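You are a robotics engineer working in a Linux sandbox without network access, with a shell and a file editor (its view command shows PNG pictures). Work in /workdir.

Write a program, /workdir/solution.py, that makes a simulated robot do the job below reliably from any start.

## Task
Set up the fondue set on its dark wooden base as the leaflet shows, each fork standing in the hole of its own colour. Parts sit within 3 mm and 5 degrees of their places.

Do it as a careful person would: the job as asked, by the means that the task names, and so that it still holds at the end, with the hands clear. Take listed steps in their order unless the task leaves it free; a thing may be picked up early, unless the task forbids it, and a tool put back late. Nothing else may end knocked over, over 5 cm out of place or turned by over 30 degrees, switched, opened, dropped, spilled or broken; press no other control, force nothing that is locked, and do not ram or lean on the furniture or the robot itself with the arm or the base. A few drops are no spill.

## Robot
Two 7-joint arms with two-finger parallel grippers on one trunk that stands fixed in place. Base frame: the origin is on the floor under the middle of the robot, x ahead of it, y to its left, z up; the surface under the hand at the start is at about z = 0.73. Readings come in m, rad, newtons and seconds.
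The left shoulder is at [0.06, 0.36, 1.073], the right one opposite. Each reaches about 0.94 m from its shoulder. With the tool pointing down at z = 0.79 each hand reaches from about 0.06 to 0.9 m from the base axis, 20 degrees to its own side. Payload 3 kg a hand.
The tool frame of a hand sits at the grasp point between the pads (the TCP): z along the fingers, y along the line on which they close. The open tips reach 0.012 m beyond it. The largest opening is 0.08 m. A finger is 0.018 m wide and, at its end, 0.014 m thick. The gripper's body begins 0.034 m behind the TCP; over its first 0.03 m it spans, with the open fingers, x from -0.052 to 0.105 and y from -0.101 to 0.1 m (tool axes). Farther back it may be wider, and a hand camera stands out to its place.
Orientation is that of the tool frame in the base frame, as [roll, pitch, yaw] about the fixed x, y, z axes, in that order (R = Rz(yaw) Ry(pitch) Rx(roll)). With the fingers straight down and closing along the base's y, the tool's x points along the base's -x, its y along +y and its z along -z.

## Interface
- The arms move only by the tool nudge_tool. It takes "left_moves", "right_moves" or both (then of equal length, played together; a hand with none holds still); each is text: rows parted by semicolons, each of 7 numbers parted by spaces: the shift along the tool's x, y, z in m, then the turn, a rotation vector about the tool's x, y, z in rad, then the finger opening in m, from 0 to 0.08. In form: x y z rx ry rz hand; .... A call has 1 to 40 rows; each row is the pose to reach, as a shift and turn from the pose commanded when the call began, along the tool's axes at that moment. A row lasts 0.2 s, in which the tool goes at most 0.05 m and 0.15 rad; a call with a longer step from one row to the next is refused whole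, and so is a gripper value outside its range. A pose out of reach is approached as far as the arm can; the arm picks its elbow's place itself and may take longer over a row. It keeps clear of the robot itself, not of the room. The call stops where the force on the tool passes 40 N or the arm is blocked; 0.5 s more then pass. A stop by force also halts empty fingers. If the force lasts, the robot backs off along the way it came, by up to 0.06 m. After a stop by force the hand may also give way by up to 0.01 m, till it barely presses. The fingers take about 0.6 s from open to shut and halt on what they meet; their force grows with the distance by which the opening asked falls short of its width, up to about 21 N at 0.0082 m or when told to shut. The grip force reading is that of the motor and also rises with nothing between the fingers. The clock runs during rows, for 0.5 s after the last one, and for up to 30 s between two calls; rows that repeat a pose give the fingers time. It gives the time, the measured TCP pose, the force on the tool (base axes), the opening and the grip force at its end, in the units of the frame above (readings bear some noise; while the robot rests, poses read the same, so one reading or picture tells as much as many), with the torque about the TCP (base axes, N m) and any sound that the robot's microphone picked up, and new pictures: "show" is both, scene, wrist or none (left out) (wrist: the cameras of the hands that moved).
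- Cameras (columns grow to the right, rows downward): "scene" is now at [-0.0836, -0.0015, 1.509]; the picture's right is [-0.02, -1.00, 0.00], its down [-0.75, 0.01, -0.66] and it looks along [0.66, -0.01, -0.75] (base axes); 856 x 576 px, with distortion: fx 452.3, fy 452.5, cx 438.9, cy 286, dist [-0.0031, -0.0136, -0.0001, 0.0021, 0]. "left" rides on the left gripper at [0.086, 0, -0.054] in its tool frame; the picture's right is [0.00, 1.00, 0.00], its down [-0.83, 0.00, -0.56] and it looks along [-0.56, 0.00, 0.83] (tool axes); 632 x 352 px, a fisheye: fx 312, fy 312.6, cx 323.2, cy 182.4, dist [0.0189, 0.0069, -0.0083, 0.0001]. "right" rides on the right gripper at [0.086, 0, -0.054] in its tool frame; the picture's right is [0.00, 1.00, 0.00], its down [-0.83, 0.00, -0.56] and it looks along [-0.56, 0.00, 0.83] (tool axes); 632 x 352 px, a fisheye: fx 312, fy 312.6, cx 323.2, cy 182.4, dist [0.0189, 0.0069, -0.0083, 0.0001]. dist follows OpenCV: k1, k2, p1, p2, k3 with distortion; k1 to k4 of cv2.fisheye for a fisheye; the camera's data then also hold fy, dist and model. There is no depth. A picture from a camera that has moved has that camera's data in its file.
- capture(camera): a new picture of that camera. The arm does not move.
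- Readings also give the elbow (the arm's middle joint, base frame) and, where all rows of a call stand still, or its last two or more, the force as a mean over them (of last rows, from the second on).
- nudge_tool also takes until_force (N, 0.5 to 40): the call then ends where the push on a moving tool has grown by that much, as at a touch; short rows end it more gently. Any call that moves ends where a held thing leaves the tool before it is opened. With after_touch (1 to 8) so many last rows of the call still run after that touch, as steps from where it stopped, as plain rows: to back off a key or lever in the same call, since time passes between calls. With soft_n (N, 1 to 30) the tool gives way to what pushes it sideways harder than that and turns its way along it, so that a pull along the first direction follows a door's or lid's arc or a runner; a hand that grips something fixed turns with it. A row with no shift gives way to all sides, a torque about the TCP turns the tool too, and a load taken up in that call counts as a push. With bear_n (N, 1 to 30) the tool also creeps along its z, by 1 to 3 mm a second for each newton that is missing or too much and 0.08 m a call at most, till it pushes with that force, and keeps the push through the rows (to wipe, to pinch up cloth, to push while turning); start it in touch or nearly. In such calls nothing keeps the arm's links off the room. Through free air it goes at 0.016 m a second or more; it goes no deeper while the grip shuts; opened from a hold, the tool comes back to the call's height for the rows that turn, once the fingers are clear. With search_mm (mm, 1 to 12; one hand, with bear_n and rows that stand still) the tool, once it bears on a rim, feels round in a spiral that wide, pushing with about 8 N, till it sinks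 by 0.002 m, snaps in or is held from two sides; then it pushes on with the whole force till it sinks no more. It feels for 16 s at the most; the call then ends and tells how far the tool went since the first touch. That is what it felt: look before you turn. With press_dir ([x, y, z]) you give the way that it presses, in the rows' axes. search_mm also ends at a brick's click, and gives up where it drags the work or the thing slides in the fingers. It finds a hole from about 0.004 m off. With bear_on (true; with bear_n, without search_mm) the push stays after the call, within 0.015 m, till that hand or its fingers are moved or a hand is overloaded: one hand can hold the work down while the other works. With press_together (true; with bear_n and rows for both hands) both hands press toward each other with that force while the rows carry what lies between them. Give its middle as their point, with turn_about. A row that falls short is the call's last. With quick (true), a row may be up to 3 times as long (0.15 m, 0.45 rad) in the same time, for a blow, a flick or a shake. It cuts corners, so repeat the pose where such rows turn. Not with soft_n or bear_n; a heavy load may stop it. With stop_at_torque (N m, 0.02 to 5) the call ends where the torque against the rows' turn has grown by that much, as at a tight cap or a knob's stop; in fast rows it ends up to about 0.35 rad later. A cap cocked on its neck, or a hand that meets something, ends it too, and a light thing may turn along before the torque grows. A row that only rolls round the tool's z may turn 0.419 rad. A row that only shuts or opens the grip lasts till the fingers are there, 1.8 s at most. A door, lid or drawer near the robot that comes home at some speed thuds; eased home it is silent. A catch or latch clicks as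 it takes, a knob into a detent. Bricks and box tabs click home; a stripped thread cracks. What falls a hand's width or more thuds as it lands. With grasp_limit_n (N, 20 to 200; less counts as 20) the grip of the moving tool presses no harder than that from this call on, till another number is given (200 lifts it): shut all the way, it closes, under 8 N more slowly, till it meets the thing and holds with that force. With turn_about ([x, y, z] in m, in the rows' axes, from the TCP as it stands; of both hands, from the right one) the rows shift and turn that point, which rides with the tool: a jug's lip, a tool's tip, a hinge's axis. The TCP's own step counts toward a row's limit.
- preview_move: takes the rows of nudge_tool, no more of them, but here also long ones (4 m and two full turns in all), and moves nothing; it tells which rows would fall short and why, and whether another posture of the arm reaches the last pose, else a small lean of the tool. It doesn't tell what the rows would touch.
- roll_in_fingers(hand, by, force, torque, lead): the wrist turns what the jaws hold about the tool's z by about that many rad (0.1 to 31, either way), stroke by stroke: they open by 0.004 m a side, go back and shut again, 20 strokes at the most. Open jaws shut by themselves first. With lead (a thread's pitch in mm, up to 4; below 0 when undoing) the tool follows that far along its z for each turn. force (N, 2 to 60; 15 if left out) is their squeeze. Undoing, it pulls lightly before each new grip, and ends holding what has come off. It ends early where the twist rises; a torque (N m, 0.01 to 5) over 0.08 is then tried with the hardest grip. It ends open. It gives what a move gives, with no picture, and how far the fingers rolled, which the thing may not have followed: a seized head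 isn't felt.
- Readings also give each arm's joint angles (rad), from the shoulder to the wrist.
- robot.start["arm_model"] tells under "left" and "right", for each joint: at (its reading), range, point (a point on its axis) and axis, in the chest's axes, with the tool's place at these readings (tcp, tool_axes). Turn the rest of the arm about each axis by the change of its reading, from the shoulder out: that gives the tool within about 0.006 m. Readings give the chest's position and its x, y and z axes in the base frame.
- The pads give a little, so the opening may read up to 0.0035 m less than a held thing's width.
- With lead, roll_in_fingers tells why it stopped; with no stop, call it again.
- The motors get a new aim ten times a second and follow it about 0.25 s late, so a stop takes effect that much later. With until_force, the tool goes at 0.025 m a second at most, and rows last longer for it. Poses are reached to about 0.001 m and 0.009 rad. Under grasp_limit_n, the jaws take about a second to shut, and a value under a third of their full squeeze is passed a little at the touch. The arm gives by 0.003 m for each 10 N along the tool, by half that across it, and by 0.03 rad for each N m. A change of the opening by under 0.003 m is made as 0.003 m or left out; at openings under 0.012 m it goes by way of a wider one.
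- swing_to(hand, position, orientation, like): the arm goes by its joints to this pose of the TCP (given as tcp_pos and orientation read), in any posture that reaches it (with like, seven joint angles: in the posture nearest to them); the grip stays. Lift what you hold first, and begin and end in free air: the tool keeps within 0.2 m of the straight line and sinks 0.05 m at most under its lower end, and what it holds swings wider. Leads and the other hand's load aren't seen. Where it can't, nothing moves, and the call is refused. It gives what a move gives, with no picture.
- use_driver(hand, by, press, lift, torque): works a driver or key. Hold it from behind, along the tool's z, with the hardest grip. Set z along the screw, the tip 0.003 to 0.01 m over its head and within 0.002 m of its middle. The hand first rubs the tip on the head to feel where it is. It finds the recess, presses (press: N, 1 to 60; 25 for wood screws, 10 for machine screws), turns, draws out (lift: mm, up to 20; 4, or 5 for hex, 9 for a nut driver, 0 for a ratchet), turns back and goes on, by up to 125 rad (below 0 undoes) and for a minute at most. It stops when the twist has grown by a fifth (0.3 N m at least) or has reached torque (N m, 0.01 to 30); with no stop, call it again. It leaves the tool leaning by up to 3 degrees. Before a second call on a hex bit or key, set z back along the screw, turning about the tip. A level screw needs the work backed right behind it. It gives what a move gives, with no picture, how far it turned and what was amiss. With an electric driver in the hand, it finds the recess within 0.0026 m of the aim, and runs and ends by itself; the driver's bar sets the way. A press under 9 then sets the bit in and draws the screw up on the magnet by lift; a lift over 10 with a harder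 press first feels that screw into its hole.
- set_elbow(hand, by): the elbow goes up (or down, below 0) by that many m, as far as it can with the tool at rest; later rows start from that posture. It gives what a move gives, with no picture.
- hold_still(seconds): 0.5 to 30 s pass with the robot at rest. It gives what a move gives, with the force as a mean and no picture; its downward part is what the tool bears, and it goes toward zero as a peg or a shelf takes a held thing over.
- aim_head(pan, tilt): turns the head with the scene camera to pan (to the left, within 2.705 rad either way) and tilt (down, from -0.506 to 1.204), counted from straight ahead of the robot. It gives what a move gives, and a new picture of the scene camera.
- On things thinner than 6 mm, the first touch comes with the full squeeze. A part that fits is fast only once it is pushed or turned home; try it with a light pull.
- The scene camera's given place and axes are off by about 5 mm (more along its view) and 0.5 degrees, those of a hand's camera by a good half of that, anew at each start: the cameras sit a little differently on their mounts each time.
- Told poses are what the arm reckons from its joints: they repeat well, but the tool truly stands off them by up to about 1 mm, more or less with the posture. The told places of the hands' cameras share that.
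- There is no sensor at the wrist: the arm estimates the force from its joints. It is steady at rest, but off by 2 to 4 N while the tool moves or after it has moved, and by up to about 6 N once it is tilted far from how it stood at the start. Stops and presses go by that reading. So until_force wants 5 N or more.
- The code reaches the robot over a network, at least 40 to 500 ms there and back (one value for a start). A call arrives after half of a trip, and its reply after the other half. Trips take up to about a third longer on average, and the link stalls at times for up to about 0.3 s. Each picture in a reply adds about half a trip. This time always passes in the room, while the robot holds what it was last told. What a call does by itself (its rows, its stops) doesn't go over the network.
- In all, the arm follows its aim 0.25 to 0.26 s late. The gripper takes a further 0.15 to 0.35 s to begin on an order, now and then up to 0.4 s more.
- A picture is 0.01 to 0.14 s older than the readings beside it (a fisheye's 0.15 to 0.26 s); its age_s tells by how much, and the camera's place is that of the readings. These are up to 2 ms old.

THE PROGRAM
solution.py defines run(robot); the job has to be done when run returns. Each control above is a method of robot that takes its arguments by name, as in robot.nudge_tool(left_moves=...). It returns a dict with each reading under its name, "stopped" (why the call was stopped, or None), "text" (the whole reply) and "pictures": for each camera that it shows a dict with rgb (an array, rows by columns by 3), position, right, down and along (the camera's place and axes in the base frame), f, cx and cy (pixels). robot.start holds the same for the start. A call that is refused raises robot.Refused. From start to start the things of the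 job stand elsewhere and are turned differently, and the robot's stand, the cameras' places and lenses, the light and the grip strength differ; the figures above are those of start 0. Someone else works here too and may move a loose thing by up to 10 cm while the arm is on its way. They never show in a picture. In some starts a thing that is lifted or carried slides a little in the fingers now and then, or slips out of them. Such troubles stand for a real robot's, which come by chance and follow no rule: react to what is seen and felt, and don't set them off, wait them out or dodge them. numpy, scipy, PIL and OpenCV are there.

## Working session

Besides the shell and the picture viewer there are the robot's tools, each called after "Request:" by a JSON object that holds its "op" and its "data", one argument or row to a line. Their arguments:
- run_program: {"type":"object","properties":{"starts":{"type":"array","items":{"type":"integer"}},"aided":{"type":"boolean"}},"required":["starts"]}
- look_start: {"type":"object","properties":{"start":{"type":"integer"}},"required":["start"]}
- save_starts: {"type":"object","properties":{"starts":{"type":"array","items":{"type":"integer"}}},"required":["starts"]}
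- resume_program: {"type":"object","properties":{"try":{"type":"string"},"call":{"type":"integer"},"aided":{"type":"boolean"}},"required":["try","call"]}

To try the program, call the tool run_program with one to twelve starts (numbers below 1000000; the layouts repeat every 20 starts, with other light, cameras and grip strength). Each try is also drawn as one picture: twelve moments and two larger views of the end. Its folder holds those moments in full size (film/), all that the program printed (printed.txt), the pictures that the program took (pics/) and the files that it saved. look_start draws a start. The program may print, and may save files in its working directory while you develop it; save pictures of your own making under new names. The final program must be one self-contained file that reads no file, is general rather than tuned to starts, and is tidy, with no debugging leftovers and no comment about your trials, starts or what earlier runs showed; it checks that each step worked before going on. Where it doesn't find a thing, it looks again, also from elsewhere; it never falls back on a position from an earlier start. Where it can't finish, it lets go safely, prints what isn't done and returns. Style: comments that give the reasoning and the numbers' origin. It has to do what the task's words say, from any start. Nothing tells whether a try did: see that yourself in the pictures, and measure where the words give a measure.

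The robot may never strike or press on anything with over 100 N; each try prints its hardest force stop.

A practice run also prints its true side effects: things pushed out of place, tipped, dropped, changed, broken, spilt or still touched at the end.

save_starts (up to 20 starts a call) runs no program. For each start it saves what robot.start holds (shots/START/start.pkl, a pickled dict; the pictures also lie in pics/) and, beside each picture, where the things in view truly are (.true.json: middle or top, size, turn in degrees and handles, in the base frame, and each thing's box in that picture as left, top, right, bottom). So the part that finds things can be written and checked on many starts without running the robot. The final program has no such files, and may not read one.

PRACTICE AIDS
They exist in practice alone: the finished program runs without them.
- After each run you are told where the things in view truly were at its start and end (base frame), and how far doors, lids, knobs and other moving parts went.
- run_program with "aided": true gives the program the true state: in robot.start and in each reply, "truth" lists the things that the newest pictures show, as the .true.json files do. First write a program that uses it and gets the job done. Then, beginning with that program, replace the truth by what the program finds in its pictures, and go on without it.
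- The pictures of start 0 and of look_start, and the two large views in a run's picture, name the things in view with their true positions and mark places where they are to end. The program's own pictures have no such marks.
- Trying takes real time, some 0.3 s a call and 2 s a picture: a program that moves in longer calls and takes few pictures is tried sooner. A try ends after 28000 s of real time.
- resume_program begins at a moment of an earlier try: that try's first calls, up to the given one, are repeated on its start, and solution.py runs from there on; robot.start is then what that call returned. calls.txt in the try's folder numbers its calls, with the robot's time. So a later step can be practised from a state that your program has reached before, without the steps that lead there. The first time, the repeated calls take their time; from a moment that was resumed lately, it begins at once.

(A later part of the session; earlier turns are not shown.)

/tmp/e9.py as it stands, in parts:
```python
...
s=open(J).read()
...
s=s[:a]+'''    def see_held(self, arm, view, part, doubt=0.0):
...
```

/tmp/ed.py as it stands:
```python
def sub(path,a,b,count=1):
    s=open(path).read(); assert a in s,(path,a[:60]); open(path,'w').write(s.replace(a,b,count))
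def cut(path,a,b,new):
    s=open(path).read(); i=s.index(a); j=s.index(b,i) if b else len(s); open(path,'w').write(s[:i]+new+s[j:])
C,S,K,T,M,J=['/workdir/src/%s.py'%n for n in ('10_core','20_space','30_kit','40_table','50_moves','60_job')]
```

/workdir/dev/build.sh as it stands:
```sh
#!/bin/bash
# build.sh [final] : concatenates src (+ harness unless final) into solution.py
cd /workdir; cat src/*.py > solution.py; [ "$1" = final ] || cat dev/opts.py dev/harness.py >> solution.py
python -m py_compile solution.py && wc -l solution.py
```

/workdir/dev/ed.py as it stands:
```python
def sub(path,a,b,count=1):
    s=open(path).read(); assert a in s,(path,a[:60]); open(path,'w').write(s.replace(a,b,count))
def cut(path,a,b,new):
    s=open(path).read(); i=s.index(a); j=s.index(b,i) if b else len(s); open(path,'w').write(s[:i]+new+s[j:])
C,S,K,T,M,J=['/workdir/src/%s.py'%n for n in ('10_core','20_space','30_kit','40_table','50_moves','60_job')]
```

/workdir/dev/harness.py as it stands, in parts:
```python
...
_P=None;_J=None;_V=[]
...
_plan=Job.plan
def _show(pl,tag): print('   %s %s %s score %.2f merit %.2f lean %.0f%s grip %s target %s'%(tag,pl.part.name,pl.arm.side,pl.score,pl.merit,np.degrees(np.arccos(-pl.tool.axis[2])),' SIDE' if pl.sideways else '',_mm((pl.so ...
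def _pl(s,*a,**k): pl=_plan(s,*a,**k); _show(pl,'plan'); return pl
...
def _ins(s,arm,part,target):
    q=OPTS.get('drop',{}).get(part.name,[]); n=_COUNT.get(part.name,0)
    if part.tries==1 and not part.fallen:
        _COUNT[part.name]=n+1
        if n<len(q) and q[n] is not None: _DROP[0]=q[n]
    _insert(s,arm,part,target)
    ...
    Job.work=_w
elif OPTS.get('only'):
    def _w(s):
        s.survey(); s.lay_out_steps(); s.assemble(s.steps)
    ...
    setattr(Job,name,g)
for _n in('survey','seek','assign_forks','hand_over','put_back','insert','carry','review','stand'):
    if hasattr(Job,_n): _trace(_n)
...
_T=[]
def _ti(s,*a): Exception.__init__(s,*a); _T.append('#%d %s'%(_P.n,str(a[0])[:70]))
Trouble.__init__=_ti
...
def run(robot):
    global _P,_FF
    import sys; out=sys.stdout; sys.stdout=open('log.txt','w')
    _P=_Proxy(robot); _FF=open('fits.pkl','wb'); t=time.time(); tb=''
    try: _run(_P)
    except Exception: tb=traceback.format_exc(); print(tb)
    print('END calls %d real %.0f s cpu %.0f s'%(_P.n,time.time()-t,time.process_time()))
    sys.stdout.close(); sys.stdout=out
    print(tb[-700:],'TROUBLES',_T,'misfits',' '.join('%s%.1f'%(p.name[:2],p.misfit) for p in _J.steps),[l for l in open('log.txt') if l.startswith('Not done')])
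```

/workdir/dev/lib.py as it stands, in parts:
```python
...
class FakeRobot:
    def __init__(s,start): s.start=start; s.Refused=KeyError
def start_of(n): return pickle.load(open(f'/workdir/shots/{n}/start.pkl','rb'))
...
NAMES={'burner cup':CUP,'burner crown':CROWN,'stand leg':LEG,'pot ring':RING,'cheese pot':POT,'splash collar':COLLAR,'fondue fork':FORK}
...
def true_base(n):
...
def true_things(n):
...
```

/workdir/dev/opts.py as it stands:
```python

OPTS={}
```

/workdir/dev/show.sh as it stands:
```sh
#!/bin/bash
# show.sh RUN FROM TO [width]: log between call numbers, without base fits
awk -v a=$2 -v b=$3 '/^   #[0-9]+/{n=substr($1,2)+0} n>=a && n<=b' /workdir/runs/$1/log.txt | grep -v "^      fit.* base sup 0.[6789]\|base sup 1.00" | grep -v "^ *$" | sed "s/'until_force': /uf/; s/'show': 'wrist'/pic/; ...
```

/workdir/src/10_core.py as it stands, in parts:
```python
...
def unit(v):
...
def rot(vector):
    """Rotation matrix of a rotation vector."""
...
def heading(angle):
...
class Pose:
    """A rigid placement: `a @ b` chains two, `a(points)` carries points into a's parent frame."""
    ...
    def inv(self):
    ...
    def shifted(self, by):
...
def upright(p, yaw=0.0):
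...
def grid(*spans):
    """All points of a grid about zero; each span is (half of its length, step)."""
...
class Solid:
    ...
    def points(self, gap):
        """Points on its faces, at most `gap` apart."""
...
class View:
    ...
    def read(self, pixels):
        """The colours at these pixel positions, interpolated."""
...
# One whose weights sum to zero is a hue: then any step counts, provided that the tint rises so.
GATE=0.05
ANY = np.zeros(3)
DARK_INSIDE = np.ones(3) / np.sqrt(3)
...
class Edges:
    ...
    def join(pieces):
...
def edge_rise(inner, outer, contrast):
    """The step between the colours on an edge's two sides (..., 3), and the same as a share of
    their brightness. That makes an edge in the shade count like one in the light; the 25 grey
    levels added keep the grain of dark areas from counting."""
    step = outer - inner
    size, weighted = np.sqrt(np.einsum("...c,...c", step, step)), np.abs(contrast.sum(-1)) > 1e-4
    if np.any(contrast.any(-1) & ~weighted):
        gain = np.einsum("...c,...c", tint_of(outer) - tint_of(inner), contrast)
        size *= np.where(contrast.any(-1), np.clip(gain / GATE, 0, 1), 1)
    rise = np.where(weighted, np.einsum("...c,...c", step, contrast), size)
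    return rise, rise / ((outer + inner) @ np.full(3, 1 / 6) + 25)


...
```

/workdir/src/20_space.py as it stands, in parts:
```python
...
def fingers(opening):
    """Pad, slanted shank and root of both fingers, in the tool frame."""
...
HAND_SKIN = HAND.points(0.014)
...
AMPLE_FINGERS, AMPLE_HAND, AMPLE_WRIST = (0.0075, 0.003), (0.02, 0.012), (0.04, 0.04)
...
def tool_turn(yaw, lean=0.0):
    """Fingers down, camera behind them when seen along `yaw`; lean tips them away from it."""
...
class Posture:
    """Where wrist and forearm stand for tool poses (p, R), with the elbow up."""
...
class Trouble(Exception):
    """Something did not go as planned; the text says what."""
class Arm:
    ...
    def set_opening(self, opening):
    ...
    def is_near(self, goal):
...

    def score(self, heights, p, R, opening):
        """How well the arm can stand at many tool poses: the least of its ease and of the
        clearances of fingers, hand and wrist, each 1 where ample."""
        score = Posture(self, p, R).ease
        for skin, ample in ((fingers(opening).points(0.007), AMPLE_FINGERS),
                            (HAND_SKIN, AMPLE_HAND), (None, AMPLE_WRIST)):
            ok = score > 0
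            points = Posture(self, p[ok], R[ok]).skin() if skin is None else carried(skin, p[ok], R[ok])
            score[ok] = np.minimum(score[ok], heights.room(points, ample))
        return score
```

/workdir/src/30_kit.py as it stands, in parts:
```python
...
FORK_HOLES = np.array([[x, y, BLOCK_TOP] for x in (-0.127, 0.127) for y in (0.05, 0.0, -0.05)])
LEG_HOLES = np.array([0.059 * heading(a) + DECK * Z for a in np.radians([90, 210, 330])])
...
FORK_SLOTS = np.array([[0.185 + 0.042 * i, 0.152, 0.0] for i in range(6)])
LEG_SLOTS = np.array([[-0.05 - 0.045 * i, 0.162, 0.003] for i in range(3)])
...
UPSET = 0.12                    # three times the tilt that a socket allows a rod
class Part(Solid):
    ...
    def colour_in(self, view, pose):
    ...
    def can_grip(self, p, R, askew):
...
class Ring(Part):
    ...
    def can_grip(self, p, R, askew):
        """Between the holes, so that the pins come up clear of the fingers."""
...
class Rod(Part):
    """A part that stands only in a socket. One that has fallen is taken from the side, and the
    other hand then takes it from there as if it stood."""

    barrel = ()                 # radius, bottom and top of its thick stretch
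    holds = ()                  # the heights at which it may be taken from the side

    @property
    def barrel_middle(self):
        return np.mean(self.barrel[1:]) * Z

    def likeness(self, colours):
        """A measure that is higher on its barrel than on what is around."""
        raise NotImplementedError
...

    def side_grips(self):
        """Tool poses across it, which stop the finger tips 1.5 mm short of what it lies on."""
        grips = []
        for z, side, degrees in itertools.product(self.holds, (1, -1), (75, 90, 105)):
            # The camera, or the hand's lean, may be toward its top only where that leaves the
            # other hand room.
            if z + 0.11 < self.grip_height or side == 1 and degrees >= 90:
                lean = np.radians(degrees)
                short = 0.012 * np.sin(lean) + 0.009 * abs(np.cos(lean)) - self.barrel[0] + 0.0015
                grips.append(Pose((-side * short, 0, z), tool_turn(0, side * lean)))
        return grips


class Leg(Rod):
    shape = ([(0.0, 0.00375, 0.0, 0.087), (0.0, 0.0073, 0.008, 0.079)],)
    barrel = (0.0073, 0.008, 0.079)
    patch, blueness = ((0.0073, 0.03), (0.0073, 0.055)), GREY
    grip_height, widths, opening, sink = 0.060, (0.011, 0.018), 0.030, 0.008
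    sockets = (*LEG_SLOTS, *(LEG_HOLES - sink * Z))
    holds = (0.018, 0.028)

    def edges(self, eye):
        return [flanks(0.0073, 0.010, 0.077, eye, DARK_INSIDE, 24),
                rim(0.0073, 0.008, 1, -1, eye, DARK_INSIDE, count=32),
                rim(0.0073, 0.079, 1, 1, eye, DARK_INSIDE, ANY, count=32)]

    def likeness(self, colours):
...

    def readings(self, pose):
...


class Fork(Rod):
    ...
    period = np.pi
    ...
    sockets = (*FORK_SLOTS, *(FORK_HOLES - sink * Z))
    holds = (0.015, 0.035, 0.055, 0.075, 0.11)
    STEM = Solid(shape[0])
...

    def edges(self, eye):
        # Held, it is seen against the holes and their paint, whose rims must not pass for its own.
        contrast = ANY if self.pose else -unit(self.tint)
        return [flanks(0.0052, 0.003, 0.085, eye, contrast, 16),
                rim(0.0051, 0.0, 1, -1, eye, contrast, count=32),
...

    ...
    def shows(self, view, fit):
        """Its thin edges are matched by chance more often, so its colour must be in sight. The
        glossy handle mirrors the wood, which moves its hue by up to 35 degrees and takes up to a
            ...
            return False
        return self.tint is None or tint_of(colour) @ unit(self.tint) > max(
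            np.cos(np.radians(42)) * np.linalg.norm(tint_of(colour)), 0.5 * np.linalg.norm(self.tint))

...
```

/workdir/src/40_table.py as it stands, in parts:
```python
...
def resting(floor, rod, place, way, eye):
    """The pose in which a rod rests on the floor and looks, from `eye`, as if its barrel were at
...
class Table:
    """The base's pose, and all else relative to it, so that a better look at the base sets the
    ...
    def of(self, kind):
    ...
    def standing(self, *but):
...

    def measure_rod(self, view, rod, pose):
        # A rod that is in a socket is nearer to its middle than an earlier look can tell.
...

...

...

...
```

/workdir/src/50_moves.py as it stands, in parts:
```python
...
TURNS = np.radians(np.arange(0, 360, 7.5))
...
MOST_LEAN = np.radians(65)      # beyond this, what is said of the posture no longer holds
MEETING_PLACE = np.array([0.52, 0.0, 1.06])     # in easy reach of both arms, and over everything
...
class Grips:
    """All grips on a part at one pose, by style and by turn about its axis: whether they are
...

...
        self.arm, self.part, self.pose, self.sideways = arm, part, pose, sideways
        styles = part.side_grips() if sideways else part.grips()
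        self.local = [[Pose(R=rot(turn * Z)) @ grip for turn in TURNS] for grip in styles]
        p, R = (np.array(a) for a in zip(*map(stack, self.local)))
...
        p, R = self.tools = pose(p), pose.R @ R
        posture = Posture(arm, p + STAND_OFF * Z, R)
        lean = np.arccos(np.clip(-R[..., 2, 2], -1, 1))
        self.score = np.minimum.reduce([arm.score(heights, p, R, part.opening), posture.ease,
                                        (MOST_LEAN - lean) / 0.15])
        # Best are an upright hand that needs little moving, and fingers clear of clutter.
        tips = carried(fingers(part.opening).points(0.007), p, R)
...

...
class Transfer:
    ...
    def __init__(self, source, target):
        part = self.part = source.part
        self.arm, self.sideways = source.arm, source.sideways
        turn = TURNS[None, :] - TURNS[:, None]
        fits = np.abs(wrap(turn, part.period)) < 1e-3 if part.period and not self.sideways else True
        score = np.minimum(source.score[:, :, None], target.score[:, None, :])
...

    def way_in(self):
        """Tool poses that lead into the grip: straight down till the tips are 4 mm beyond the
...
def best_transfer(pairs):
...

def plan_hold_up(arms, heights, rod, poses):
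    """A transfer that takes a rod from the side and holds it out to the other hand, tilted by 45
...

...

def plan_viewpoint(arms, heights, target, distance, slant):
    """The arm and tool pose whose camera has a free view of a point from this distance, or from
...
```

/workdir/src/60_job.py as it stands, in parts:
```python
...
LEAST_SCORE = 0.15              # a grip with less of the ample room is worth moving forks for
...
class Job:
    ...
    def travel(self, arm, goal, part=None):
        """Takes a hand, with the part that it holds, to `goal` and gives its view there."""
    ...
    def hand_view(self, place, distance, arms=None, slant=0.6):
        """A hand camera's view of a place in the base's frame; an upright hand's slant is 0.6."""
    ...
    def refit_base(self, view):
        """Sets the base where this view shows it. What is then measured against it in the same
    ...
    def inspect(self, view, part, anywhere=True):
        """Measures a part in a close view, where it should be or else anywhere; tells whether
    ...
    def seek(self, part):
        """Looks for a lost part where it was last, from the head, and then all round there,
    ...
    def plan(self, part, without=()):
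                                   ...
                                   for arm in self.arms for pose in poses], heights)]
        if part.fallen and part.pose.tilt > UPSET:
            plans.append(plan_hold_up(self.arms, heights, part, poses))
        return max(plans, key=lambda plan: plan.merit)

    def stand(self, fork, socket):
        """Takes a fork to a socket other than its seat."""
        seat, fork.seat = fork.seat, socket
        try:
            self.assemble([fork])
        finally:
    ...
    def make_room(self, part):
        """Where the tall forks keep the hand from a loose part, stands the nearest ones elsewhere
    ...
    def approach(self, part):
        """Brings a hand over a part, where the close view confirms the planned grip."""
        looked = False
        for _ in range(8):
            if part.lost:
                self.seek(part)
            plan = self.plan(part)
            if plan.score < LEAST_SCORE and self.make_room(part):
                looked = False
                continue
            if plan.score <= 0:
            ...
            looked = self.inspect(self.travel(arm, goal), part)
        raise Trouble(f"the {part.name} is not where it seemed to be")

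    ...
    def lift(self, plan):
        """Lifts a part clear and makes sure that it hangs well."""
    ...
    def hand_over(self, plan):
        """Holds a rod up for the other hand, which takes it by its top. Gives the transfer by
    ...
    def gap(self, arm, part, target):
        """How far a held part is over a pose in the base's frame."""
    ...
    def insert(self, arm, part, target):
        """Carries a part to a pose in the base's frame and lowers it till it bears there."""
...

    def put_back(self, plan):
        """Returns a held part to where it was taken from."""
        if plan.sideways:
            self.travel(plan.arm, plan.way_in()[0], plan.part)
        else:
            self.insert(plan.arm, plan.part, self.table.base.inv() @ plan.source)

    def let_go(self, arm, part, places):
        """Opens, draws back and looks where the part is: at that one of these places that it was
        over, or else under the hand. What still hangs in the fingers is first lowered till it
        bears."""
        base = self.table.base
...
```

```bash
cd /workdir; cat > /tmp/e4.py <<'EOF'
exec(open('/workdir/dev/ed.py').read())
sub(C,"GATE=0.05\n",""); sub(C,"gain / GATE","gain / 0.05")
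sub(K,'''        # Held, it is seen against the holes and their paint, whose rims must not pass for its own.
        contrast = ANY if self.pose else -unit(self.tint)
''','''        # It is seen against the holes and their paint, whose rims must not pass for its own.
        contrast = ANY if self.tint is None else -unit(self.tint)
''')
cut(K,'''        """Its thin edges are matched by chance''',"        return self.tint is None or",'''        """Its thin edges are matched by chance more often, so its colour must be in sight, unless
        it is just where it was known to be. The glossy handle mirrors the wood, which moves its hue
        by up to 35 degrees and takes up to a third of its tint; steel and wood have under half."""
        colour = self.colour_in(view, fit.pose)
        if fit.support < 0.55 or fit.in_view < 0.25:
            return False
        if colour is None:
            return self.tint is not None and not self.lost and fit.support > 0.8
''')
cut(K,"    def side_grips(self):","class Leg",'''    def side_grips(self, to_hand_over):
        """Tool poses across it, which stop the finger tips 1.5 mm short of what it lies on. For
        the other hand to take it, the camera and the hand's lean must keep away from its top."""
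        holds = self.holds if to_hand_over else np.arange(0.008, self.height - 0.005, 0.02)
        grips = []
        for z, side, degrees in itertools.product(holds, (1, -1), range(45, 136, 15)):
            if not to_hand_over or degrees >= 75 and z + 0.11 < self.grip_height or (
                    degrees >= 90 and side == 1):
                lean = np.radians(degrees)
                short = 0.012 * np.sin(lean) + 0.009 * abs(np.cos(lean)) - self.barrel[0] + 0.0015
                grips.append(Pose((-side * short, 0, z), tool_turn(0, side * lean)))
        return grips


''')
sub(K,"    holds = ()                  # the heights at which it may be taken from the side","    holds = ()                  # the heights at which it is held out to the other hand")
sub(K,"holds = (0.015, 0.035, 0.055, 0.075, 0.11)","holds = (0.01, 0.025, 0.04, 0.055, 0.075, 0.11)")
# closed fingers
sub(S,'''    def score(self, heights, p, R, opening):
        """How well the arm can stand at many tool poses: the least of its ease and of the
        clearances of fingers, hand and wrist, each 1 where ample."""
        score = Posture(self, p, R).ease
        for skin, ample in ((fingers(opening).points(0.007), AMPLE_FINGERS),
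                            (HAND_SKIN, AMPLE_HAND), (None, AMPLE_WRIST)):''','''    def score(self, heights, p, R, *openings):
        """How well the arm can stand at many tool poses: the least of its ease and of the
        clearances of fingers (at these openings), hand and wrist, each 1 where ample."""
        score = Posture(self, p, R).ease
        for skin, ample in (*((fingers(opening).points(0.007), AMPLE_FINGERS) for opening in openings),
                            (HAND_SKIN, AMPLE_HAND), (None, AMPLE_WRIST)):''')
sub(M,'''        self.score = np.minimum.reduce([arm.score(heights, p, R, part.opening), posture.ease,
                                        (MOST_LEAN - lean) / 0.15])
''','''        self.score = np.minimum(posture.ease, (MOST_LEAN - lean) / 0.15)
        ok = self.score > 0
        self.score[ok] = np.minimum(self.score[ok], arm.score(
            heights, p[ok], R[ok], part.opening, np.mean(part.widths)))
''')
sub(M,'''    def __init__(self, arm, heights, part, pose, askew=False, sideways=False):
        self.arm, self.part, self.pose, self.sideways = arm, part, pose, sideways
        styles = part.side_grips() if sideways else part.grips()
        self.local = [[Pose(R=rot(turn * Z)) @ grip for turn in TURNS] for grip in styles]
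        p, R = (np.array(a) for a in zip(*map(stack, self.local)))
        self.allowed = part.can_grip(p, R, askew) | sideways
''','''    def __init__(self, arm, heights, part, pose, askew=False, side_grips=None):
        self.arm, self.part, self.pose, self.sideways = arm, part, pose, bool(side_grips)
        turns = [Pose(R=rot(turn * Z)) for turn in TURNS]
        self.local = [[turn @ grip for turn in turns] for grip in side_grips or part.grips()]
        p, R = (np.array(a) for a in zip(*map(stack, self.local)))
        self.allowed = part.can_grip(p, R, askew) | self.sideways
''')
sub(M,"        self.arm, self.sideways = source.arm, source.sideways\n","        self.arm, self.sideways = source.arm, source.sideways\n        self.to_hand_over = False\n")
cut(M,"def plan_hold_up","def plan_viewpoint",'''def plan_sideways(heights, rod, poses, targets, to_hand_over):
    """A transfer that takes a rod from the side, as it is at one of these poses, to one of the
    targets, which are listed for each arm."""
    def grips(arm, ends):
        return [Grips(arm, heights, rod, end, side_grips=rod.side_grips(to_hand_over)) for end in ends]

    plan = best_transfer(pair for arm in targets
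                         for pair in itertools.product(grips(arm, poses), grips(arm, targets[arm])))
    plan.to_hand_over = to_hand_over
    return plan


def held_up(arm, rod):
    """Poses in which a rod is held out to the other hand, so tilted that neither has to lean far."""
    turns = [rot(-arm.mirror * np.radians(degrees) * X) for degrees in (45, 60, 75)]
    return [Pose(MEETING_PLACE - R @ rod.middle, R) for R in turns]


''')
sub(T,"    def measure_rod(",'''    def open_places(self, rod):
        """The few poses in which a rod would lie flat on the board with the most room round it."""
        heights, spine = self.heights(rod), np.linspace(0, rod.height, 20)[:, None] * Z
        poses = [self.base @ upright(spot + (0, 0.06, rod.barrel[0]), quarter * np.pi / 2)
                 @ Pose(R=rot(np.pi / 2 * X)) @ Pose(-rod.middle)
                 for spot in grid((0.3, 0.025), (0.05, 0.05), (0, 1)).reshape(-1, 3) for quarter in range(4)]
        poses = [pose for pose in poses if heights.gap(pose(spine), 0.03) > 0]
        return sorted(poses, key=lambda pose: -sum(heights.gap(pose(spine), margin)
                                                   for margin in (0.06, 0.1, 0.14)))[:6]

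    def measure_rod(''')
sub(J,'''        if part.fallen and part.pose.tilt > UPSET:
            plans.append(plan_hold_up(self.arms, heights, part, poses))
''','''        if part.fallen and part.pose.tilt > UPSET:
            # Its turn about its axis doesn't matter to a side grip, so two readings will do.
            plans.append(plan_sideways(heights, part, poses[:2],
                                       {arm: held_up(arm, part) for arm in self.arms}, True))
            # Where it lies too awkwardly to be handed over, it is first laid in the open.
            places = max(plan.score for plan in plans) < LEAST_SCORE and self.table.open_places(part)
            if places:
                plans.append(plan_sideways(heights, part, poses[:1], dict.fromkeys(self.arms, places), False))
''')
sub(J,'''        looked = False
        for _ in range(8):
            if part.lost:
                self.seek(part)
''','''        looked = False
        for _ in range(8):
            if part.lost:
                last = part.pose
                self.seek(part)
                # Found just where it was: then only the view from over the grip doesn't show it.
                looked = np.linalg.norm((last.p - part.pose.p)[:2]) < 0.002 and ...
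''') if 0 else None
sub(J,'''            if plan.sideways:
                plan = self.hand_over(plan)
                self.lift(plan)
            places.append(base.inv() @ plan.target)
            self.insert(plan.arm, part, places[-1])
        except Trouble:
            if part.pose is None and plan.arm.holds(part):
                self.put_back(plan)
''','''            if plan.to_hand_over:
                plan = self.hand_over(plan)
                self.lift(plan)
            places.append(base.inv() @ plan.target)
            self.put(plan, plan.target)
        except Trouble:
            if part.pose is None and plan.arm.holds(part):
                self.put(plan, plan.source)
''')
cut(J,"    def put_back(","    def let_go",'''    def put(self, plan, pose):
        """Takes a held part to one end of its transfer; a rod held from the side stays over it."""
        if plan.sideways:
            self.travel(plan.arm, pose.shifted(0.02 * Z) @ plan.part.in_hand.inv(), plan.part)
        else:
            self.insert(plan.arm, plan.part, self.table.base.inv() @ pose)

''')
cut(J,"        looked = False\n        for _ in range(8):","        raise Trouble(f\"the {part.name} is not where",'''        looked, missed_at = False, None
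        for _ in range(8):
            if part.lost:
                self.seek(part)
            plan = self.plan(part)
            if plan.score < LEAST_SCORE and self.make_room(part):
                looked = False
                continue
            if plan.score <= 0:
                part.lost = True
                raise Trouble(f"no grip on the {part.name} has room and reach")
            arm, goal = plan.arm, plan.way_in()[0]
            if looked and arm.is_near(goal):
                return plan
            if isinstance(part, Collar) and arm is not self.base_seen_by and not looked:
                # In the hand it will hide the base, so this arm measures that beforehand.
                self.refit_base(self.hand_view(0.1 * Z, 0.3, [arm]))
            arm.set_opening(part.opening)
            view = self.travel(arm, goal)
            # Found again just where this view had missed it, it has not moved: the view is at fault.
            if missed_at and np.linalg.norm(missed_at(part.middle) - part.pose(part.middle)) < 0.003:
                return plan
            looked = self.inspect(view, part)
            missed_at = None if looked else part.pose
''')
H='/workdir/dev/harness.py'
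sub(H,"'put_back',",""); sub(H,"' SIDE' if pl.sideways else ''","' HANDOVER' if pl.to_hand_over else ' LAY' if pl.sideways else ''")
EOF
python /tmp/e4.py; dev/build.sh
cat > dev/t_plan.py <<'EOF'
exec(open('/workdir/dev/lib.py').read())
def world(n):
    B=true_base(n); T=Table(B,B@upright([-.2,.327,-.009],np.pi))
    for t in true_things(n):
        k=NAMES.get(t['name'])
        if k and k.circles:
            R=rot(np.radians(t['yaw'])*Z)
            if t['tilt']>3: R=rot(B.R[:,0]*np.radians(t['tilt'])*(-1 if B.inv()(t['centre'])[1]>0.1 else 1))@R
            T.parts.append(type(k)(B.inv()@Pose(np.array(t['centre'])-R[:,2]*k.height/2,R)))
    T.parts+=[Leg(Pose(p)) for p in LEG_SLOTS]+[Fork(Pose(p)) for p in FORK_SLOTS]
    return T
def job_of(n):
    job=Job(FakeRobot(start_of(n))); T=job.table=world(n); job.steps=[]
    for k,z in ((Cup,.0097),(Crown,.0395),(Leg,0),(Ring,.0894),(Pot,.093),(Collar,.1645)):
        for p,h in zip(T.of(k),LEG_HOLES[::-1]): p.seat=Pose(z*Z if z else h-.008*Z); job.steps.append(p)
    F=T.of(Fork)
    for f,h in (((4,2),(1,1),(5,0),(0,5),(3,4),(2,3)) if n!=4 else ((5,0),(1,1),(4,2),(2,3),(3,4),(0,5))): F[f].seat=Pose(FORK_HOLES[h]-.035*Z); job.steps.append(F[f])
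    return job
if __name__=='__main__':
  for n in eval(sys.argv[1]):
    job=job_of(n); T=job.table; out=[]; t0=time.time()
    for part in job.steps:
        for again in range(3):
            pl=job.plan(part)
            if pl.score<=0: out.append(part.name+' NONE'); part.pose=part.seat; break
            part.pose=T.base.inv()@pl.target; done=np.linalg.norm(part.pose.p-part.seat.p)<.001
            out.append('%s%s%s%.1f'%(part.name[:2],'' if done else '*',pl.arm.side[0].upper(),pl.score))
            if done: break
    print(n,' '.join(out),'%.0fs'%(time.time()-t0),flush=True)
EOF
python dev/t_plan.py "range(20)"
```

```text
2327 solution.py
0 cuR1.0 crR1.0 leR1.0 leR1.0 leR1.0 riR1.0 poL1.0 coR1.0 foR0.6 foR0.7 foL1.0 foL1.0 foL0.7 foL1.0 4s
1 cuR1.0 crR1.0 leR1.0 leR1.0 leR1.0 riR1.0 poR0.7 coR1.0 foR0.7 foR0.7 foR1.0 foR1.0 foR0.7 foR1.0 3s
2 cuR0.7 crR1.0 leR1.0 leR1.0 leR1.0 riR1.0 poR1.0 coR1.0 foR0.7 foR0.7 foR0.9 foR1.0 foR0.7 foL1.0 3s
3 cuR0.7 crR1.0 leR1.0 leR1.0 leR1.0 riR1.0 poL1.0 coR1.0 foR0.7 foR0.7 foR1.0 foR1.0 foL0.7 foL1.0 4s
4 cuL1.0 crown NONE leL1.0 leL1.0 leL1.0 riL0.7 poL1.0 coL1.0 foR0.7 foR0.7 foR0.7 foR0.7 foR1.0 foR1.0 4s
5 cuR0.7 crR1.0 leR1.0 leR1.0 leR1.0 riR1.0 poL1.0 coR1.0 foR0.5 foR0.7 foL1.0 foL1.0 foL0.7 foL1.0 3s
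6 cuR0.3 crR1.0 leR1.0 leR1.0 leR1.0 riR1.0 poR1.0 coR1.0 foR0.7 foR0.7 foR1.0 foR1.0 foL0.7 foL1.0 4s
7 cuR0.7 crR1.0 leR1.0 leR1.0 leR1.0 riR1.0 poL1.0 coR1.0 foR0.7 foR0.7 foR1.0 foR1.0 foL0.7 foL1.0 3s
8 cuR0.9 crR1.0 leR1.0 leR1.0 leR1.0 riR0.2 poL1.0 coR1.0 foR0.3 foR0.7 fo*L0.7 foR0.7 foL0.9 foL0.6 foL1.0 4s
9 cuR0.7 crR1.0 leR1.0 leR1.0 leR1.0 riR1.0 poL1.0 coR1.0 foR0.7 foR0.7 foR0.9 foR1.0 foR0.7 foL1.0 3s
10 cuR0.9 crR1.0 leR1.0 leR1.0 leR1.0 riR0.3 poR0.3 coR1.0 foR0.7 foR0.7 fo*L0.7 foR0.7 foR0.8 foR0.7 foR1.0 4s
11 cuR0.6 crR1.0 leR1.0 leR1.0 leR1.0 riR1.0 poL1.0 coR1.0 foR0.5 foR0.7 foL1.0 foL1.0 foL0.7 foL1.0 4s
12 cuR0.7 crR1.0 leR1.0 leR1.0 leR1.0 riR1.0 poL1.0 coR1.0 foR0.6 foR0.7 foL1.0 foL1.0 foL0.7 foL1.0 4s
13 cuR0.7 crR1.0 leR1.0 leR1.0 leR1.0 riR1.0 poL1.0 coR1.0 foR0.6 foR0.7 foL1.0 foL1.0 foL0.7 foL1.0 4s
14 cuR1.0 crR1.0 leR1.0 leR1.0 leR1.0 riR1.0 poL1.0 coR1.0 foR0.7 foR0.7 foL0.8 foR1.0 foL0.7 foL1.0 4s
15 cuR0.7 crR1.0 leL1.0 leR1.0 leR1.0 riR1.0 poL0.9 coR1.0 fo*L0.7 foR1.0 foR0.7 foL1.0 foL1.0 foL0.7 foL1.0 4s
16 cuR0.7 crR1.0 leR1.0 leR1.0 leR1.0 riR0.2 poL1.0 coR1.0 fo*L0.7 foR1.0 foR0.7 foL0.7 foL1.0 foL0.7 foL1.0 4s
17 cuR1.0 crR1.0 leR1.0 leR1.0 leR1.0 riR1.0 poL1.0 coR1.0 foR0.5 foR0.7 foL1.0 foL1.0 foL0.7 foL1.0 4s
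18 cuR1.0 crR1.0 leR1.0 leR1.0 leR1.0 riR1.0 poL1.0 coR1.0 foR0.6 foR0.7 foL1.0 foL1.0 foL0.7 foL1.0 4s
19 cuR0.2 crR1.0 leR1.0 leR1.0 leR1.0 riR1.0 poL1.0 coR1.0 foR0.6 foR0.7 foL1.0 foL1.0 foL0.7 foL1.0 4s
```

```bash
cd /workdir; cat > dev/t_lying.py <<'EOF'
import sys; args=sys.argv[1:]; __name__='x'
exec(open('/workdir/dev/t_plan.py').read())
rng=np.random.default_rng(int(args[0])); count={}
for trial in range(int(args[1])):
    n=int(rng.integers(20)); job=job_of(n); T=job.table; k=8+int(rng.integers(6))
    for p in job.steps[:k]: p.pose=p.seat
    f=job.steps[k]; floor=T.heights(*T.of((Fork,Ring,Pot,Collar)))
    others=KDTree(np.concatenate([(T.base@p.pose)(p.surface) for p in T.standing(f)]))
    while True:
        a,b=f.pose.p,f.seat.p; t=rng.random(); foot=a+t*(b-a)+rng.normal(size=3)*.03; way=heading(rng.random()*6.283)
        place=T.base(foot*(1,1,0)+.03*way+.005*Z); pose=resting(floor,f,place,way,place+Z*.4+.001*X)
        if others.query(pose(f.surface))[0].min()>.001 and pose.tilt>.5: break
    f.pose=T.base.inv()@pose; f.fallen=f.askew=True; t0=time.time(); pl=job.plan(f)
    kind='none' if pl.score<=0 else 'hand' if pl.to_hand_over else 'lay' if pl.sideways else 'direct'
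    if kind=='none':
        near=sorted((q for q in T.of(Fork) if q is not f),key=lambda q:np.linalg.norm(q.pose.p-f.pose.p))[:3]
        if job.plan(f,near).score>.3: kind='room'
    count[kind]=count.get(kind,0)+1
    if kind!='hand' or pl.score<.3: print(n,k,kind,'%.2f'%pl.score,mm(f.pose.p,0),mm(f.pose(f.height*Z),0),'z %.0f'%(1e3*(pl.source.inv()@pl.tool).p[2]),'%.0fs'%(time.time()-t0),flush=True)
print(count)
EOF
(python dev/t_lying.py 1 45 > /tmp/l1.txt &  python dev/t_lying.py 2 45 > /tmp/l2.txt; wait); cat /tmp/l1.txt /tmp/l2.txt
```

```text
9 11 lay 0.50 [  93. -104.   54.] [183.  67.  45.] z 188 5s
16 9 none -4.14 [-115.   32.   53.] [ -8. 186.   3.] z 175 9s
8 8 none -12.14 [102.  52.  28.] [-48. -61.  78.] z 175 9s
1 8 hand 0.08 [340.  92.   5.] [204. -47.   5.] z 55 5s
19 9 none -2.91 [ 70. 102.  25.] [100. -89.  25.] z 175 9s
2 9 lay 0.11 [195. 186.  53.] [331.  57.   3.] z 148 4s
19 9 lay 0.33 [-82.  26.  36.] [ 29. 181.   2.] z 168 4s
14 9 lay 0.48 [158. 166.   6.] [144. -21.  56.] z 68 5s
14 9 direct 0.64 [246. 227.  -1.] [377. 100.  66.] z 175 3s
7 9 none -2.91 [-108.   82.   11.] [86. 83. 11.] z 175 8s
10 8 lay 0.50 [-133. -104.   13.] [-258.   44.    4.] z 88 5s
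16 8 hand 0.23 [ 89. 120.  84.] [221.   3.   2.] z 10 2s
0 8 room -5.23 [265.  73.   8.] [71. 84.  8.] z 175 9s
3 8 lay 0.21 [176. 106.   5.] [215. -84.   5.] z 148 4s
15 8 none -7.53 [177.  67.   8.] [ 137. -123.    8.] z 175 7s
5 10 lay 0.50 [-55.  19.  39.] [-186.  158.    5.] z 128 5s
8 9 room -3.11 [124. 135.  15.] [201. -43.   6.] z 175 5s
9 8 lay 0.33 [43. 26. 32.] [ 16. 216.   6.] z 108 4s
{'lay': 8, 'hand': 29, 'none': 5, 'direct': 1, 'room': 2}
16 9 lay 0.50 [173.  80.   9.] [ 99. 259.   0.] z 188 5s
8 11 lay 0.33 [ 81. -80.  29.] [ 53. 112.  20.] z 188 4s
1 9 lay 0.33 [275. 184.  48.] [161.  32.   6.] z 148 5s
10 9 lay 0.50 [170. 178.   9.] [346. 259.   0.] z 188 5s
19 9 none -8.90 [95. 59. 25.] [  -9. -105.   25.] z 175 9s
16 9 none -2.91 [134. 223.  -3.] [328. 229.  -3.] z 175 10s
11 12 lay 0.50 [184.  21.   5.] [113. 201.   5.] z 168 4s
9 9 lay 0.50 [62. 71. 54.] [187. -77.  45.] z 148 5s
5 9 lay 0.42 [ 8. 41. 36.] [159. 159.   2.] z 148 5s
18 9 none -3.53 [38. 75. 27.] [227. 115.   2.] z 175 7s
8 9 room -3.53 [168. 138.  27.] [324.  26.   2.] z 175 8s
4 10 lay 0.50 [209.  79.   8.] [380. 164.  42.] z 188 6s
10 8 direct 0.48 [-81. -35.  25.] [-133.  147.   67.] z 175 1s
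0 9 lay 0.50 [73. 26. 32.] [ 89. 218.   6.] z 188 5s
3 10 lay 0.49 [201. 128.   5.] [59. 24. 87.] z 68 4s
15 10 lay 0.50 [-79.  20.  30.] [-131.  206.   13.] z 88 4s
{'lay': 11, 'hand': 29, 'none': 3, 'room': 1, 'direct': 1}
```

```bash
cd /workdir; cat > /tmp/e5.py <<'EOF'
exec(open('/workdir/dev/ed.py').read())
H='/workdir/dev/harness.py'
sub(H,"elif OPTS.get('only'):\n","""elif OPTS.get('goon'):
    _asm=Job.assemble
    def _a(s,steps):
        if steps is not s.steps: return _asm(s,steps)
        for p in steps:
            try: _asm(s,[p])
            except Trouble as t: print('GAVE UP',t)
    Job.assemble=_a
elif OPTS.get('only'):
""")
sub(H,"_T.append('#%d %s'%(_P.n,str(a[0])[:70]))","_T.append('#%d %s'%(_P.n,'SLIP' if 'left the tool' in str(a[0])[:90] else str(a[0])[:48]))")
sub(H,"'TROUBLES',_T,","'TROUBLES',', '.join(_T),")
sub(H,"    if part.tries==1 and not part.fallen:\n","    if not part.fallen and not getattr(part,'tried_drop',0):\n        part.tried_drop=1\n")
EOF
python /tmp/e5.py; printf "\nOPTS=dict(goon=True,drop=dict(fork=[0.75,0.25,0.55,0.15,0.45,0.8]))\n" > dev/opts.py; dev/build.sh
```

```text
2336 solution.py
```

Request:
{"op": "run_program", "data": {
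  "starts": [115,116],
  "aided": true
}}

```text
start 115: the program ran to its end; ended at 3615 s after 755 calls; force stops 0; side effects: none; picture: runs/019_start115/film.png
truly, at the start (base frame, m): burner cup middle [0.481, 0.031, 0.752], turned -64.0 degrees; burner crown middle [0.594, 0.059, 0.751], turned -144.0 degrees; stand leg middle [0.565, -0.1, 0.786], turned 90.0 degrees; stand leg middle [0.565, -0.145, 0.786], turned 90.0 degrees; stand leg middle [0.565, -0.19, 0.786], turned 90.0 degrees; pot ring middle [0.745, -0.38, 0.751], turned 90.0 degrees; cheese pot middle [0.828, 0.233, 0.778], turned -165.0 degrees; splash collar middle [0.587, -0.3, 0.751], turned 90.0 degrees; fondue fork middle [0.575, 0.303, 0.836], turned 90.0 degrees; fondue fork middle [0.575, 0.177, 0.836], turned 90.0 degrees; fondue fork middle [0.575, 0.345, 0.836], turned 90.0 degrees; fondue fork middle [0.575, 0.135, 0.836], turned 90.0 degrees; fondue fork middle [0.575, 0.261, 0.836], turned 90.0 degrees; fondue fork middle [0.575, 0.219, 0.836], turned 90.0 degrees; peg middle [0.405, 0.305, 0.738], turned -175.0 degrees; fondue base middle [0.727, -0.05, 0.761], turned 90.0 degrees
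truly, at the end (base frame, m): burner cup middle [0.727, -0.05, 0.767], turned 15.0 degrees; burner crown middle [0.727, -0.05, 0.79], turned -180.0 degrees; stand leg middle [0.757, 0.001, 0.794], turned -165.0 degrees; stand leg middle [0.757, -0.101, 0.794], turned 135.0 degrees; stand leg middle [0.668, -0.05, 0.794], turned 90.0 degrees; pot ring middle [0.727, -0.049, 0.833], turned -150.0 degrees; cheese pot middle [0.727, -0.05, 0.871], turned -90.0 degrees; splash collar middle [0.728, -0.05, 0.915], turned 90.0 degrees; fondue fork middle [0.575, 0.303, 0.836], turned 90.0 degrees; fondue fork middle [0.727, -0.177, 0.846], turned -90.0 degrees; fondue fork middle [0.579, -0.082, 0.753], turned -110.0 degrees; fondue fork middle [0.778, 0.078, 0.846], turned -90.0 degrees; fondue fork middle [0.624, 0.09, 0.789], turned -98.0 degrees; fondue fork middle [0.521, -0.007, 0.75], turned -165.0 degrees; teal t-shirt middle [0.468, 0.628, 0.752], its own corners (two of the hem, then the upper outer ends) [[0.426, 0.648, 0.731], [0.461, 0.614, 0.752], [0.384, 0.695, 0.733], [0.436, 0.554, 0.731]], the middle of its top edge [0.567, 0.706, 0.734], 24% lying open
 TROUBLES #20 SLIP, #146 the fork is not where it seemed to be, #162 the fork is not where it seemed to be, #178 the fork is not where it seemed to be, #198 the fork is not where it seemed to be, #218 the fork is not where it seemed to be, #238 the fork is not where it seemed to be, #258 the fork is not where it seemed to be, #279 the fork is not where it seemed to be, #279 the fork did not get to its place, #287 practice drop, #318 the fork is not where it seemed to be, #359 SLIP, #372 the fingers met something on the way to the fork, #405 the fork has slid too far in the fingers to be c, #419 the fork did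 not get to its place, #427 practice drop, #450 SLIP, #466 no hand camera can get a view there, #495 the fork was not found, #511 the fingers closed on 0.0 mm, not on the fork, #513 the fork did not get to its place, #521 practice drop, #556 practice drop, #587 the fork has slid too far in the fingers to be c, #604 the fork does not go in, #613 the fingers closed on 0.0 mm, not on the fork, #621 the fingers closed on 0.0 mm, not on the fork, #629 the fingers closed on 0.0 mm, not on the fork, #638 the fingers closed on 0.0 mm, not on the fork, #649 the fingers closed on 0.0 mm, not on the fork, #652 the fork did not get to its place, #659 practice drop, #677 the right arm has no way there within its reach, #677 the right arm has no way there within its reach, #700 the right arm has no way there within its reach, #700 the right arm has no way there within its reach, #723 the right arm has no way there within its reach, #723 the right arm has no way there within its reach, #745 the right arm has no way there within its reach, #745 the right arm has no way there within its reach, #752 the right arm fell short, #754 the right arm fell short misfits cu0.5 cr0.2 le0.2 le0.2 le0.2 ri0.2 po0.1 co0.2 fo173.9 fo11.1 foinf fo0.2 foinf fo67.2 ['Not done: the right arm fell short. Not in place: fork, fork, fork, fork, fork.\n']

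start 116: the program ran to its end; ended at 2124 s after 563 calls; force stops 0; side effects: none; picture: runs/019_start116/film.png
truly, at the start (base frame, m): burner cup middle [0.553, 0.081, 0.756], turned 30.0 degrees; burner crown middle [0.648, 0.016, 0.751], turned 105.0 degrees; stand leg middle [0.615, -0.1, 0.786], turned 90.0 degrees; stand leg middle [0.615, -0.145, 0.786], turned 90.0 degrees; stand leg middle [0.615, -0.19, 0.786], turned 90.0 degrees; pot ring middle [0.795, -0.38, 0.751], turned 90.0 degrees; cheese pot middle [0.82, 0.277, 0.779], turned 87.0 degrees; splash collar middle [0.637, -0.3, 0.751], turned 90.0 degrees; fondue fork middle [0.625, 0.303, 0.836], turned 90.0 degrees; fondue fork middle [0.625, 0.177, 0.836], turned 90.0 degrees; fondue fork middle [0.625, 0.345, 0.836], turned 90.0 degrees; fondue fork middle [0.625, 0.135, 0.836], turned 90.0 degrees; fondue fork middle [0.625, 0.261, 0.836], turned 90.0 degrees; fondue fork middle [0.625, 0.219, 0.836], turned 90.0 degrees; fondue base middle [0.777, -0.05, 0.761], turned 90.0 degrees; fondue parts board middle [0.715, -0.05, 0.749], turned 90.0 degrees
truly, at the end (base frame, m): burner cup middle [0.778, -0.05, 0.767], turned -68.0 degrees; burner crown middle [0.778, -0.051, 0.79], turned 30.0 degrees; stand leg middle [0.807, 0.001, 0.794], turned -113.0 degrees; stand leg middle [0.807, -0.101, 0.794], turned -111.0 degrees; stand leg middle [0.718, -0.05, 0.794], turned 90.0 degrees; pot ring middle [0.778, -0.049, 0.833], turned -150.0 degrees; cheese pot middle [0.779, -0.049, 0.871], turned 88.0 degrees; splash collar middle [0.78, -0.05, 0.915], turned 44.0 degrees; fondue fork middle [0.827, -0.177, 0.846], turned 90.0 degrees; fondue fork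 middle [0.777, -0.177, 0.846], turned -90.0 degrees; fondue fork middle [0.637, -0.109, 0.757], turned 105.0 degrees; fondue fork middle [0.827, 0.077, 0.846], turned 90.0 degrees; fondue fork middle [0.777, 0.077, 0.846], turned 90.0 degrees; fondue fork middle [0.727, 0.077, 0.846], turned 90.0 degrees; teal t-shirt middle [0.518, 0.628, 0.752], its own corners (two of the hem, then the upper outer ends) [[0.476, 0.648, 0.731], [0.511, 0.614, 0.752], [0.434, 0.695, 0.733], [0.486, 0.554, 0.731]], the middle of its top edge [0.618, 0.706, 0.734], 24% lying open
 TROUBLES #140 practice drop, #190 practice drop, #224 practice drop, #260 the fork does not go in, #277 the fork does not go in, #315 the fingers closed on 0.0 mm, not on the fork, #321 the fingers closed on 0.0 mm, not on the fork, #327 the fingers closed on 0.0 mm, not on the fork, #350 the left arm fell short, #352 the left arm fell short, #357 the left arm fell short, #375 practice drop, #436 practice drop, #478 the fork does not go in, #508 practice drop, #555 the fingers closed on 0.0 mm, not on the fork, #562 the fork did not get to its place misfits cu0.4 cr0.4 le0.3 le0.3 le0.2 ri0.3 po0.5 co0.6 fo0.3 fo0.1 fo46.4 fo0.4 fo0.2 fo0.3 []
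```

```bash
cd /workdir
dev/show.sh 019_start115 129 136 170; echo; dev/show.sh 019_start115 279 300 170 | grep -v "^ #.*rows 3 {}"
```

```text
 #129 t441 L rows 3 {} -> p [ 421.3 619.1 1120. ] F [0.4 0.9 0.9] w 17.8 e69/-7 
 #130 t447 R rows 26 {} -> p [ 422.3 -619.4 1122.5] F [-0.6 0.1 -0.9] w 26.3 e43/-3 
 #131 t452 L rows 18 {pic} -> p [573.8 303.2 983.5] F [0.1 0.5 0.2] w 17.8 e15/0 
 fit[117] fork sup 0.90 view 0.73 p [575.6 303.2 738.7] d [-1.1 0.4 -0. ] tilt 0.3 yaw 89.9 marks 0.96/36 | vs truth [ 0.7 0.6 -0.3] tilt 0.0 yaw 90.0
 plan fork right score 0.11 merit -0.25 lean 30 grip [ 0. -0. 175.] target [-127. -50. 10.]
 #132 t454 R rows 3 {} -> p [ 422.2 -618.9 1122.3] F [ 0.2 -0.2 -0.9] w 18.2 e43/-3 
 #133 t458 L rows 16 {} -> p [ 419.9 619.2 1119.4] F [-0.6 -1.6 -0.1] w 17.8 e69/-7 
 #134 t467 R rows 40 {pic} -> p [574.1 304.4 984.3] F [-0.2 1.3 -1.7] w 18.2 e27/-6 
 fit[118] fork sup 1.00 view 0.63 p [575. 302.9 738.6] d [-1.7 0. -0.1] tilt 0.1 yaw 89.9 marks 1.00/52 | vs truth [ 0.2 -0.2 -0.4] tilt 0.0 yaw 90.0
 plan fork left score 0.67 merit 0.51 lean 23 grip [ -0. 0. 175.] target [-127. 50. 10.]
 #135 t477 R rows 38 {} -> p [ 423.4 -620.6 1119.8] F [ 0. -0.6 -2. ] w 18.2 e37/-2 
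 #136 t481 L rows 18 {pic} -> p [576.2 303.7 982.7] F [ 0.3 1.6 -0.2] w 17.8 e13/0 
 fit[119] fork sup 0.99 view 0.74 p [575.3 303.6 738.7] d [-1.4 0.7 -0. ] tilt 0.3 yaw 90.0 marks 0.97/36 | vs truth [ 0.6 1.1 -0.3] tilt 0.0 yaw 90.0
 plan fork right score 0.11 merit -0.25 lean 30 grip [ 0. 0. 175.] target [-127. -50. 10.]

 #279 t1378 R rows 40 {pic} -> p [575.2 303.8 983.9] F [-1.5 1. -2.7] w 18.2 e54/-13 
 fit[180] fork sup 1.00 view 0.62 p [574.9 303. 738.7] d [-1.9 0.2 -0. ] tilt 0.1 yaw 91.5 marks 1.00/52 | vs truth [-0.1 -0.1 -0.3] tilt 0.0 yaw 90.0
fork: the fork is not where it seemed to be
REVIEW 
GAVE UP the fork did not get to its place
CARRY fork
 plan fork right score 0.64 merit 0.77 lean 0 grip [ 0. 0. 175.] target [-127. 0. 10.]
 #280 t1381 R rows 8 {pic} -> p [576. 177.7 983.6] F [ 0.1 0. -2.1] w 18.2 e73/-18 
 fit[181] fork sup 0.95 view 0.75 p [574.6 175.7 738.6] d [-1.8 -1.1 -0.1] tilt 0.1 yaw 89.8 marks 1.00/44 | vs truth [-0.4 -1. -0.4] tilt 0.0 yaw 90.0
 plan fork right score 0.33 merit 0.47 lean 0 grip [ -0. 0. 175.] target [-127. 0. 10.]
 GRASP fork right score 0.33 merit 0.47 lean 0 grip [ -0. 0. 175.] target [-127. 0. 10.]
 #281 t1386 R rows 18 {uf8} -> p [575.4 176.3 913.6] F [-0.9 0.4 -0.8] w 18.2 e88/-25 
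 #283 t1390 R rows 11 {pic} -> p [575.3 176.2 978.6] F [-0.1 0.7 -2.1] w 7.9 e84/-24 
 fit[182] fork sup 0.93 view 1.00 p [576. 175.8 803.4] d [ 2.1 0.6 -0. ] tilt 0.2 yaw 89.8 held tcp [ -0. 0.7 175. ] best 0.93 [-0.2 0. 0.6] marks 1.00/52 | vs truth [ 0.
INSERT fork
 #284 set_elbow {'hand': 'right', 'by': 0.025333688124879128}
 #285 t1397 R rows 18 {} -> p [589.5 -70.4 985.3] F [-0.9 0. -1.6] w 7.9 e81/-12 
 #286 t1399 R rows 7 {} -> p [ 630.4 -101.9 986.5] F [ 0.4 0. -0.7] w 22.0 e85/-14 
PRACTICE DROP
 #289 t1405 R rows 9 {pic} -> p [ 631.1 -101.8 1056.9] F [-0.3 0.8 -1.9] w 18.0 e72/-10 
 fit[183] fork sup 0.01 view 1.00 p [ 631.1 -100.2 739.3] d [-0.1 1.6 -0. ] tilt 0.0 yaw 90.0 loose marks 0.05/32 NOSHOW | vs truth [ 7.1 79.8 91.3] tilt 90.0 yaw 15.0
 find fork True 11s
 fit[184] fork sup 0.70 view 1.00 p [599.2 -86.5 743.8] d [-0. 0. -0.] tilt 90.2 yaw 14.8 FOUND marks 0.86/32 | vs truth [ 0.1 -0.3 -1.5] tilt 90.0 yaw 15.0
fork: practice drop
REVIEW 
CARRY fork
 plan fork right score 0.21 merit 0.14 lean 0 LAY grip [ 0. 8. 188.] target [-250. 107. 5.]
 #290 t1424 R rows 14 {pic} -> p [ 646.9 -267.9 821. ] F [-1.4 0.7 -1.5] w 18.0 e158/-45 
 fit[185] fork sup 0.57 view 0.33 p [600.1 -86.5 744.1] d [ 0.8 0.2 -0. ] tilt 90.0 yaw 14.6 loose marks 0.68/30 NOSHOW | vs truth [ 0.4 -0.4 -0.9] tilt 90.0 yaw 15.0
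 fit[186] fork sup 0.57 view 0.33 p [600.1 -86.5 744.1] d [ 0. 0. -0.] tilt 90.0 yaw 14.5 loose marks 0.68/30 NOSHOW | vs truth [ 0.5 -0.4 -0.9] tilt 90.0 yaw 15.0
 find fork False 8s
SEEK fork
 #291 set_elbow {'hand': 'right', 'by': 0.04603008750405779}
 #292 t1440 R rows 25 {pic} -> p [ 565.3 -239.1 937.2] F [ 0.7 1.4 -1.6] w 18.0 e30/-1 
 find fork True 10s
 fit[187] fork sup 0.80 view 1.00 p [600.9 -86.4 743.7] d [-0. 0. -0.] tilt 89.6 yaw 14.6 FOUND marks 1.00/32 | vs truth [ 1.4 -0.2 -0.6] tilt 90.0 yaw 15.0
 #293 t1452 R rows 9 {pic} -> p [ 625.6 -233.3 897. ] F [ 0.1 0.1 -1.5] w 18.0 e75/-10 
 fit[188] fork sup 0.72 view 1.00 p [599.4 -84.1 742.3] d [-1.4 2.7 -2. ] tilt 88.4 yaw 14.9 loose marks 0.78/32 | vs truth [0.3 2.2 0.1] tilt 90.0 yaw 15.0
 fit[189] fork sup 0.70 view 1.00 p [599.4 -84.5 742.6] d [ 0.2 0.3 -1.7] tilt 88.8 yaw 14.9 loose marks 0.78/32 | vs truth [ 0.5 1.8 -0.3] tilt 90.0 yaw 15.0
 plan fork right score 0.50 merit 0.52 lean 1 LAY grip [ 0. 8. 188.] target [-203. 110. 5.]
 #294 t1458 R rows 6 {pic} -> p [ 648.6 -265.5 825.3] F [ 0.4 0. -1.5] w 18.0 e114/-23 
 GRASP fork right score 0.50 merit 0.52 lean 1 LAY grip [ 0. 8. 188.] target [-203. 110. 5.]
 #295 t1463 R rows 19 {uf8} -> p [ 648.3 -265.9 751.4] F [ 0.1 0.4 -0.2] w 18.0 e142/-36 
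 #297 t1468 R rows 11 {pic} -> p [ 648.2 -265.3 815.7] F [ 0.7 0.8 -1.6] w 1.8 e140/-35 
 fit[190] fork sup 0.50 view 0.02 p [598.9 -84.5 806.9] d [-0. -0. -0.] tilt 88.8 yaw 15.0 kept tcp [ 0.4 4.8 188.1] best 0.90 [-0.8 -0.2 -0.1] marks 1.00/2 NOSHOW | vs t
 #298 set_elbow {'hand': 'right', 'by': 0.035960920062353186}
 #299 t1472 R rows 10 {pic} -> p [ 617.6 -441.8 768.7] F [-0.3 0.5 -1.7] w 1.8 e166/-46 
 #300 t1475 R rows 10 {uf6} -> p [ 617.5 -441.7 751.2] F [-1.1 0.2 0.2] w 1.8 TOUCH e180/-54 
```

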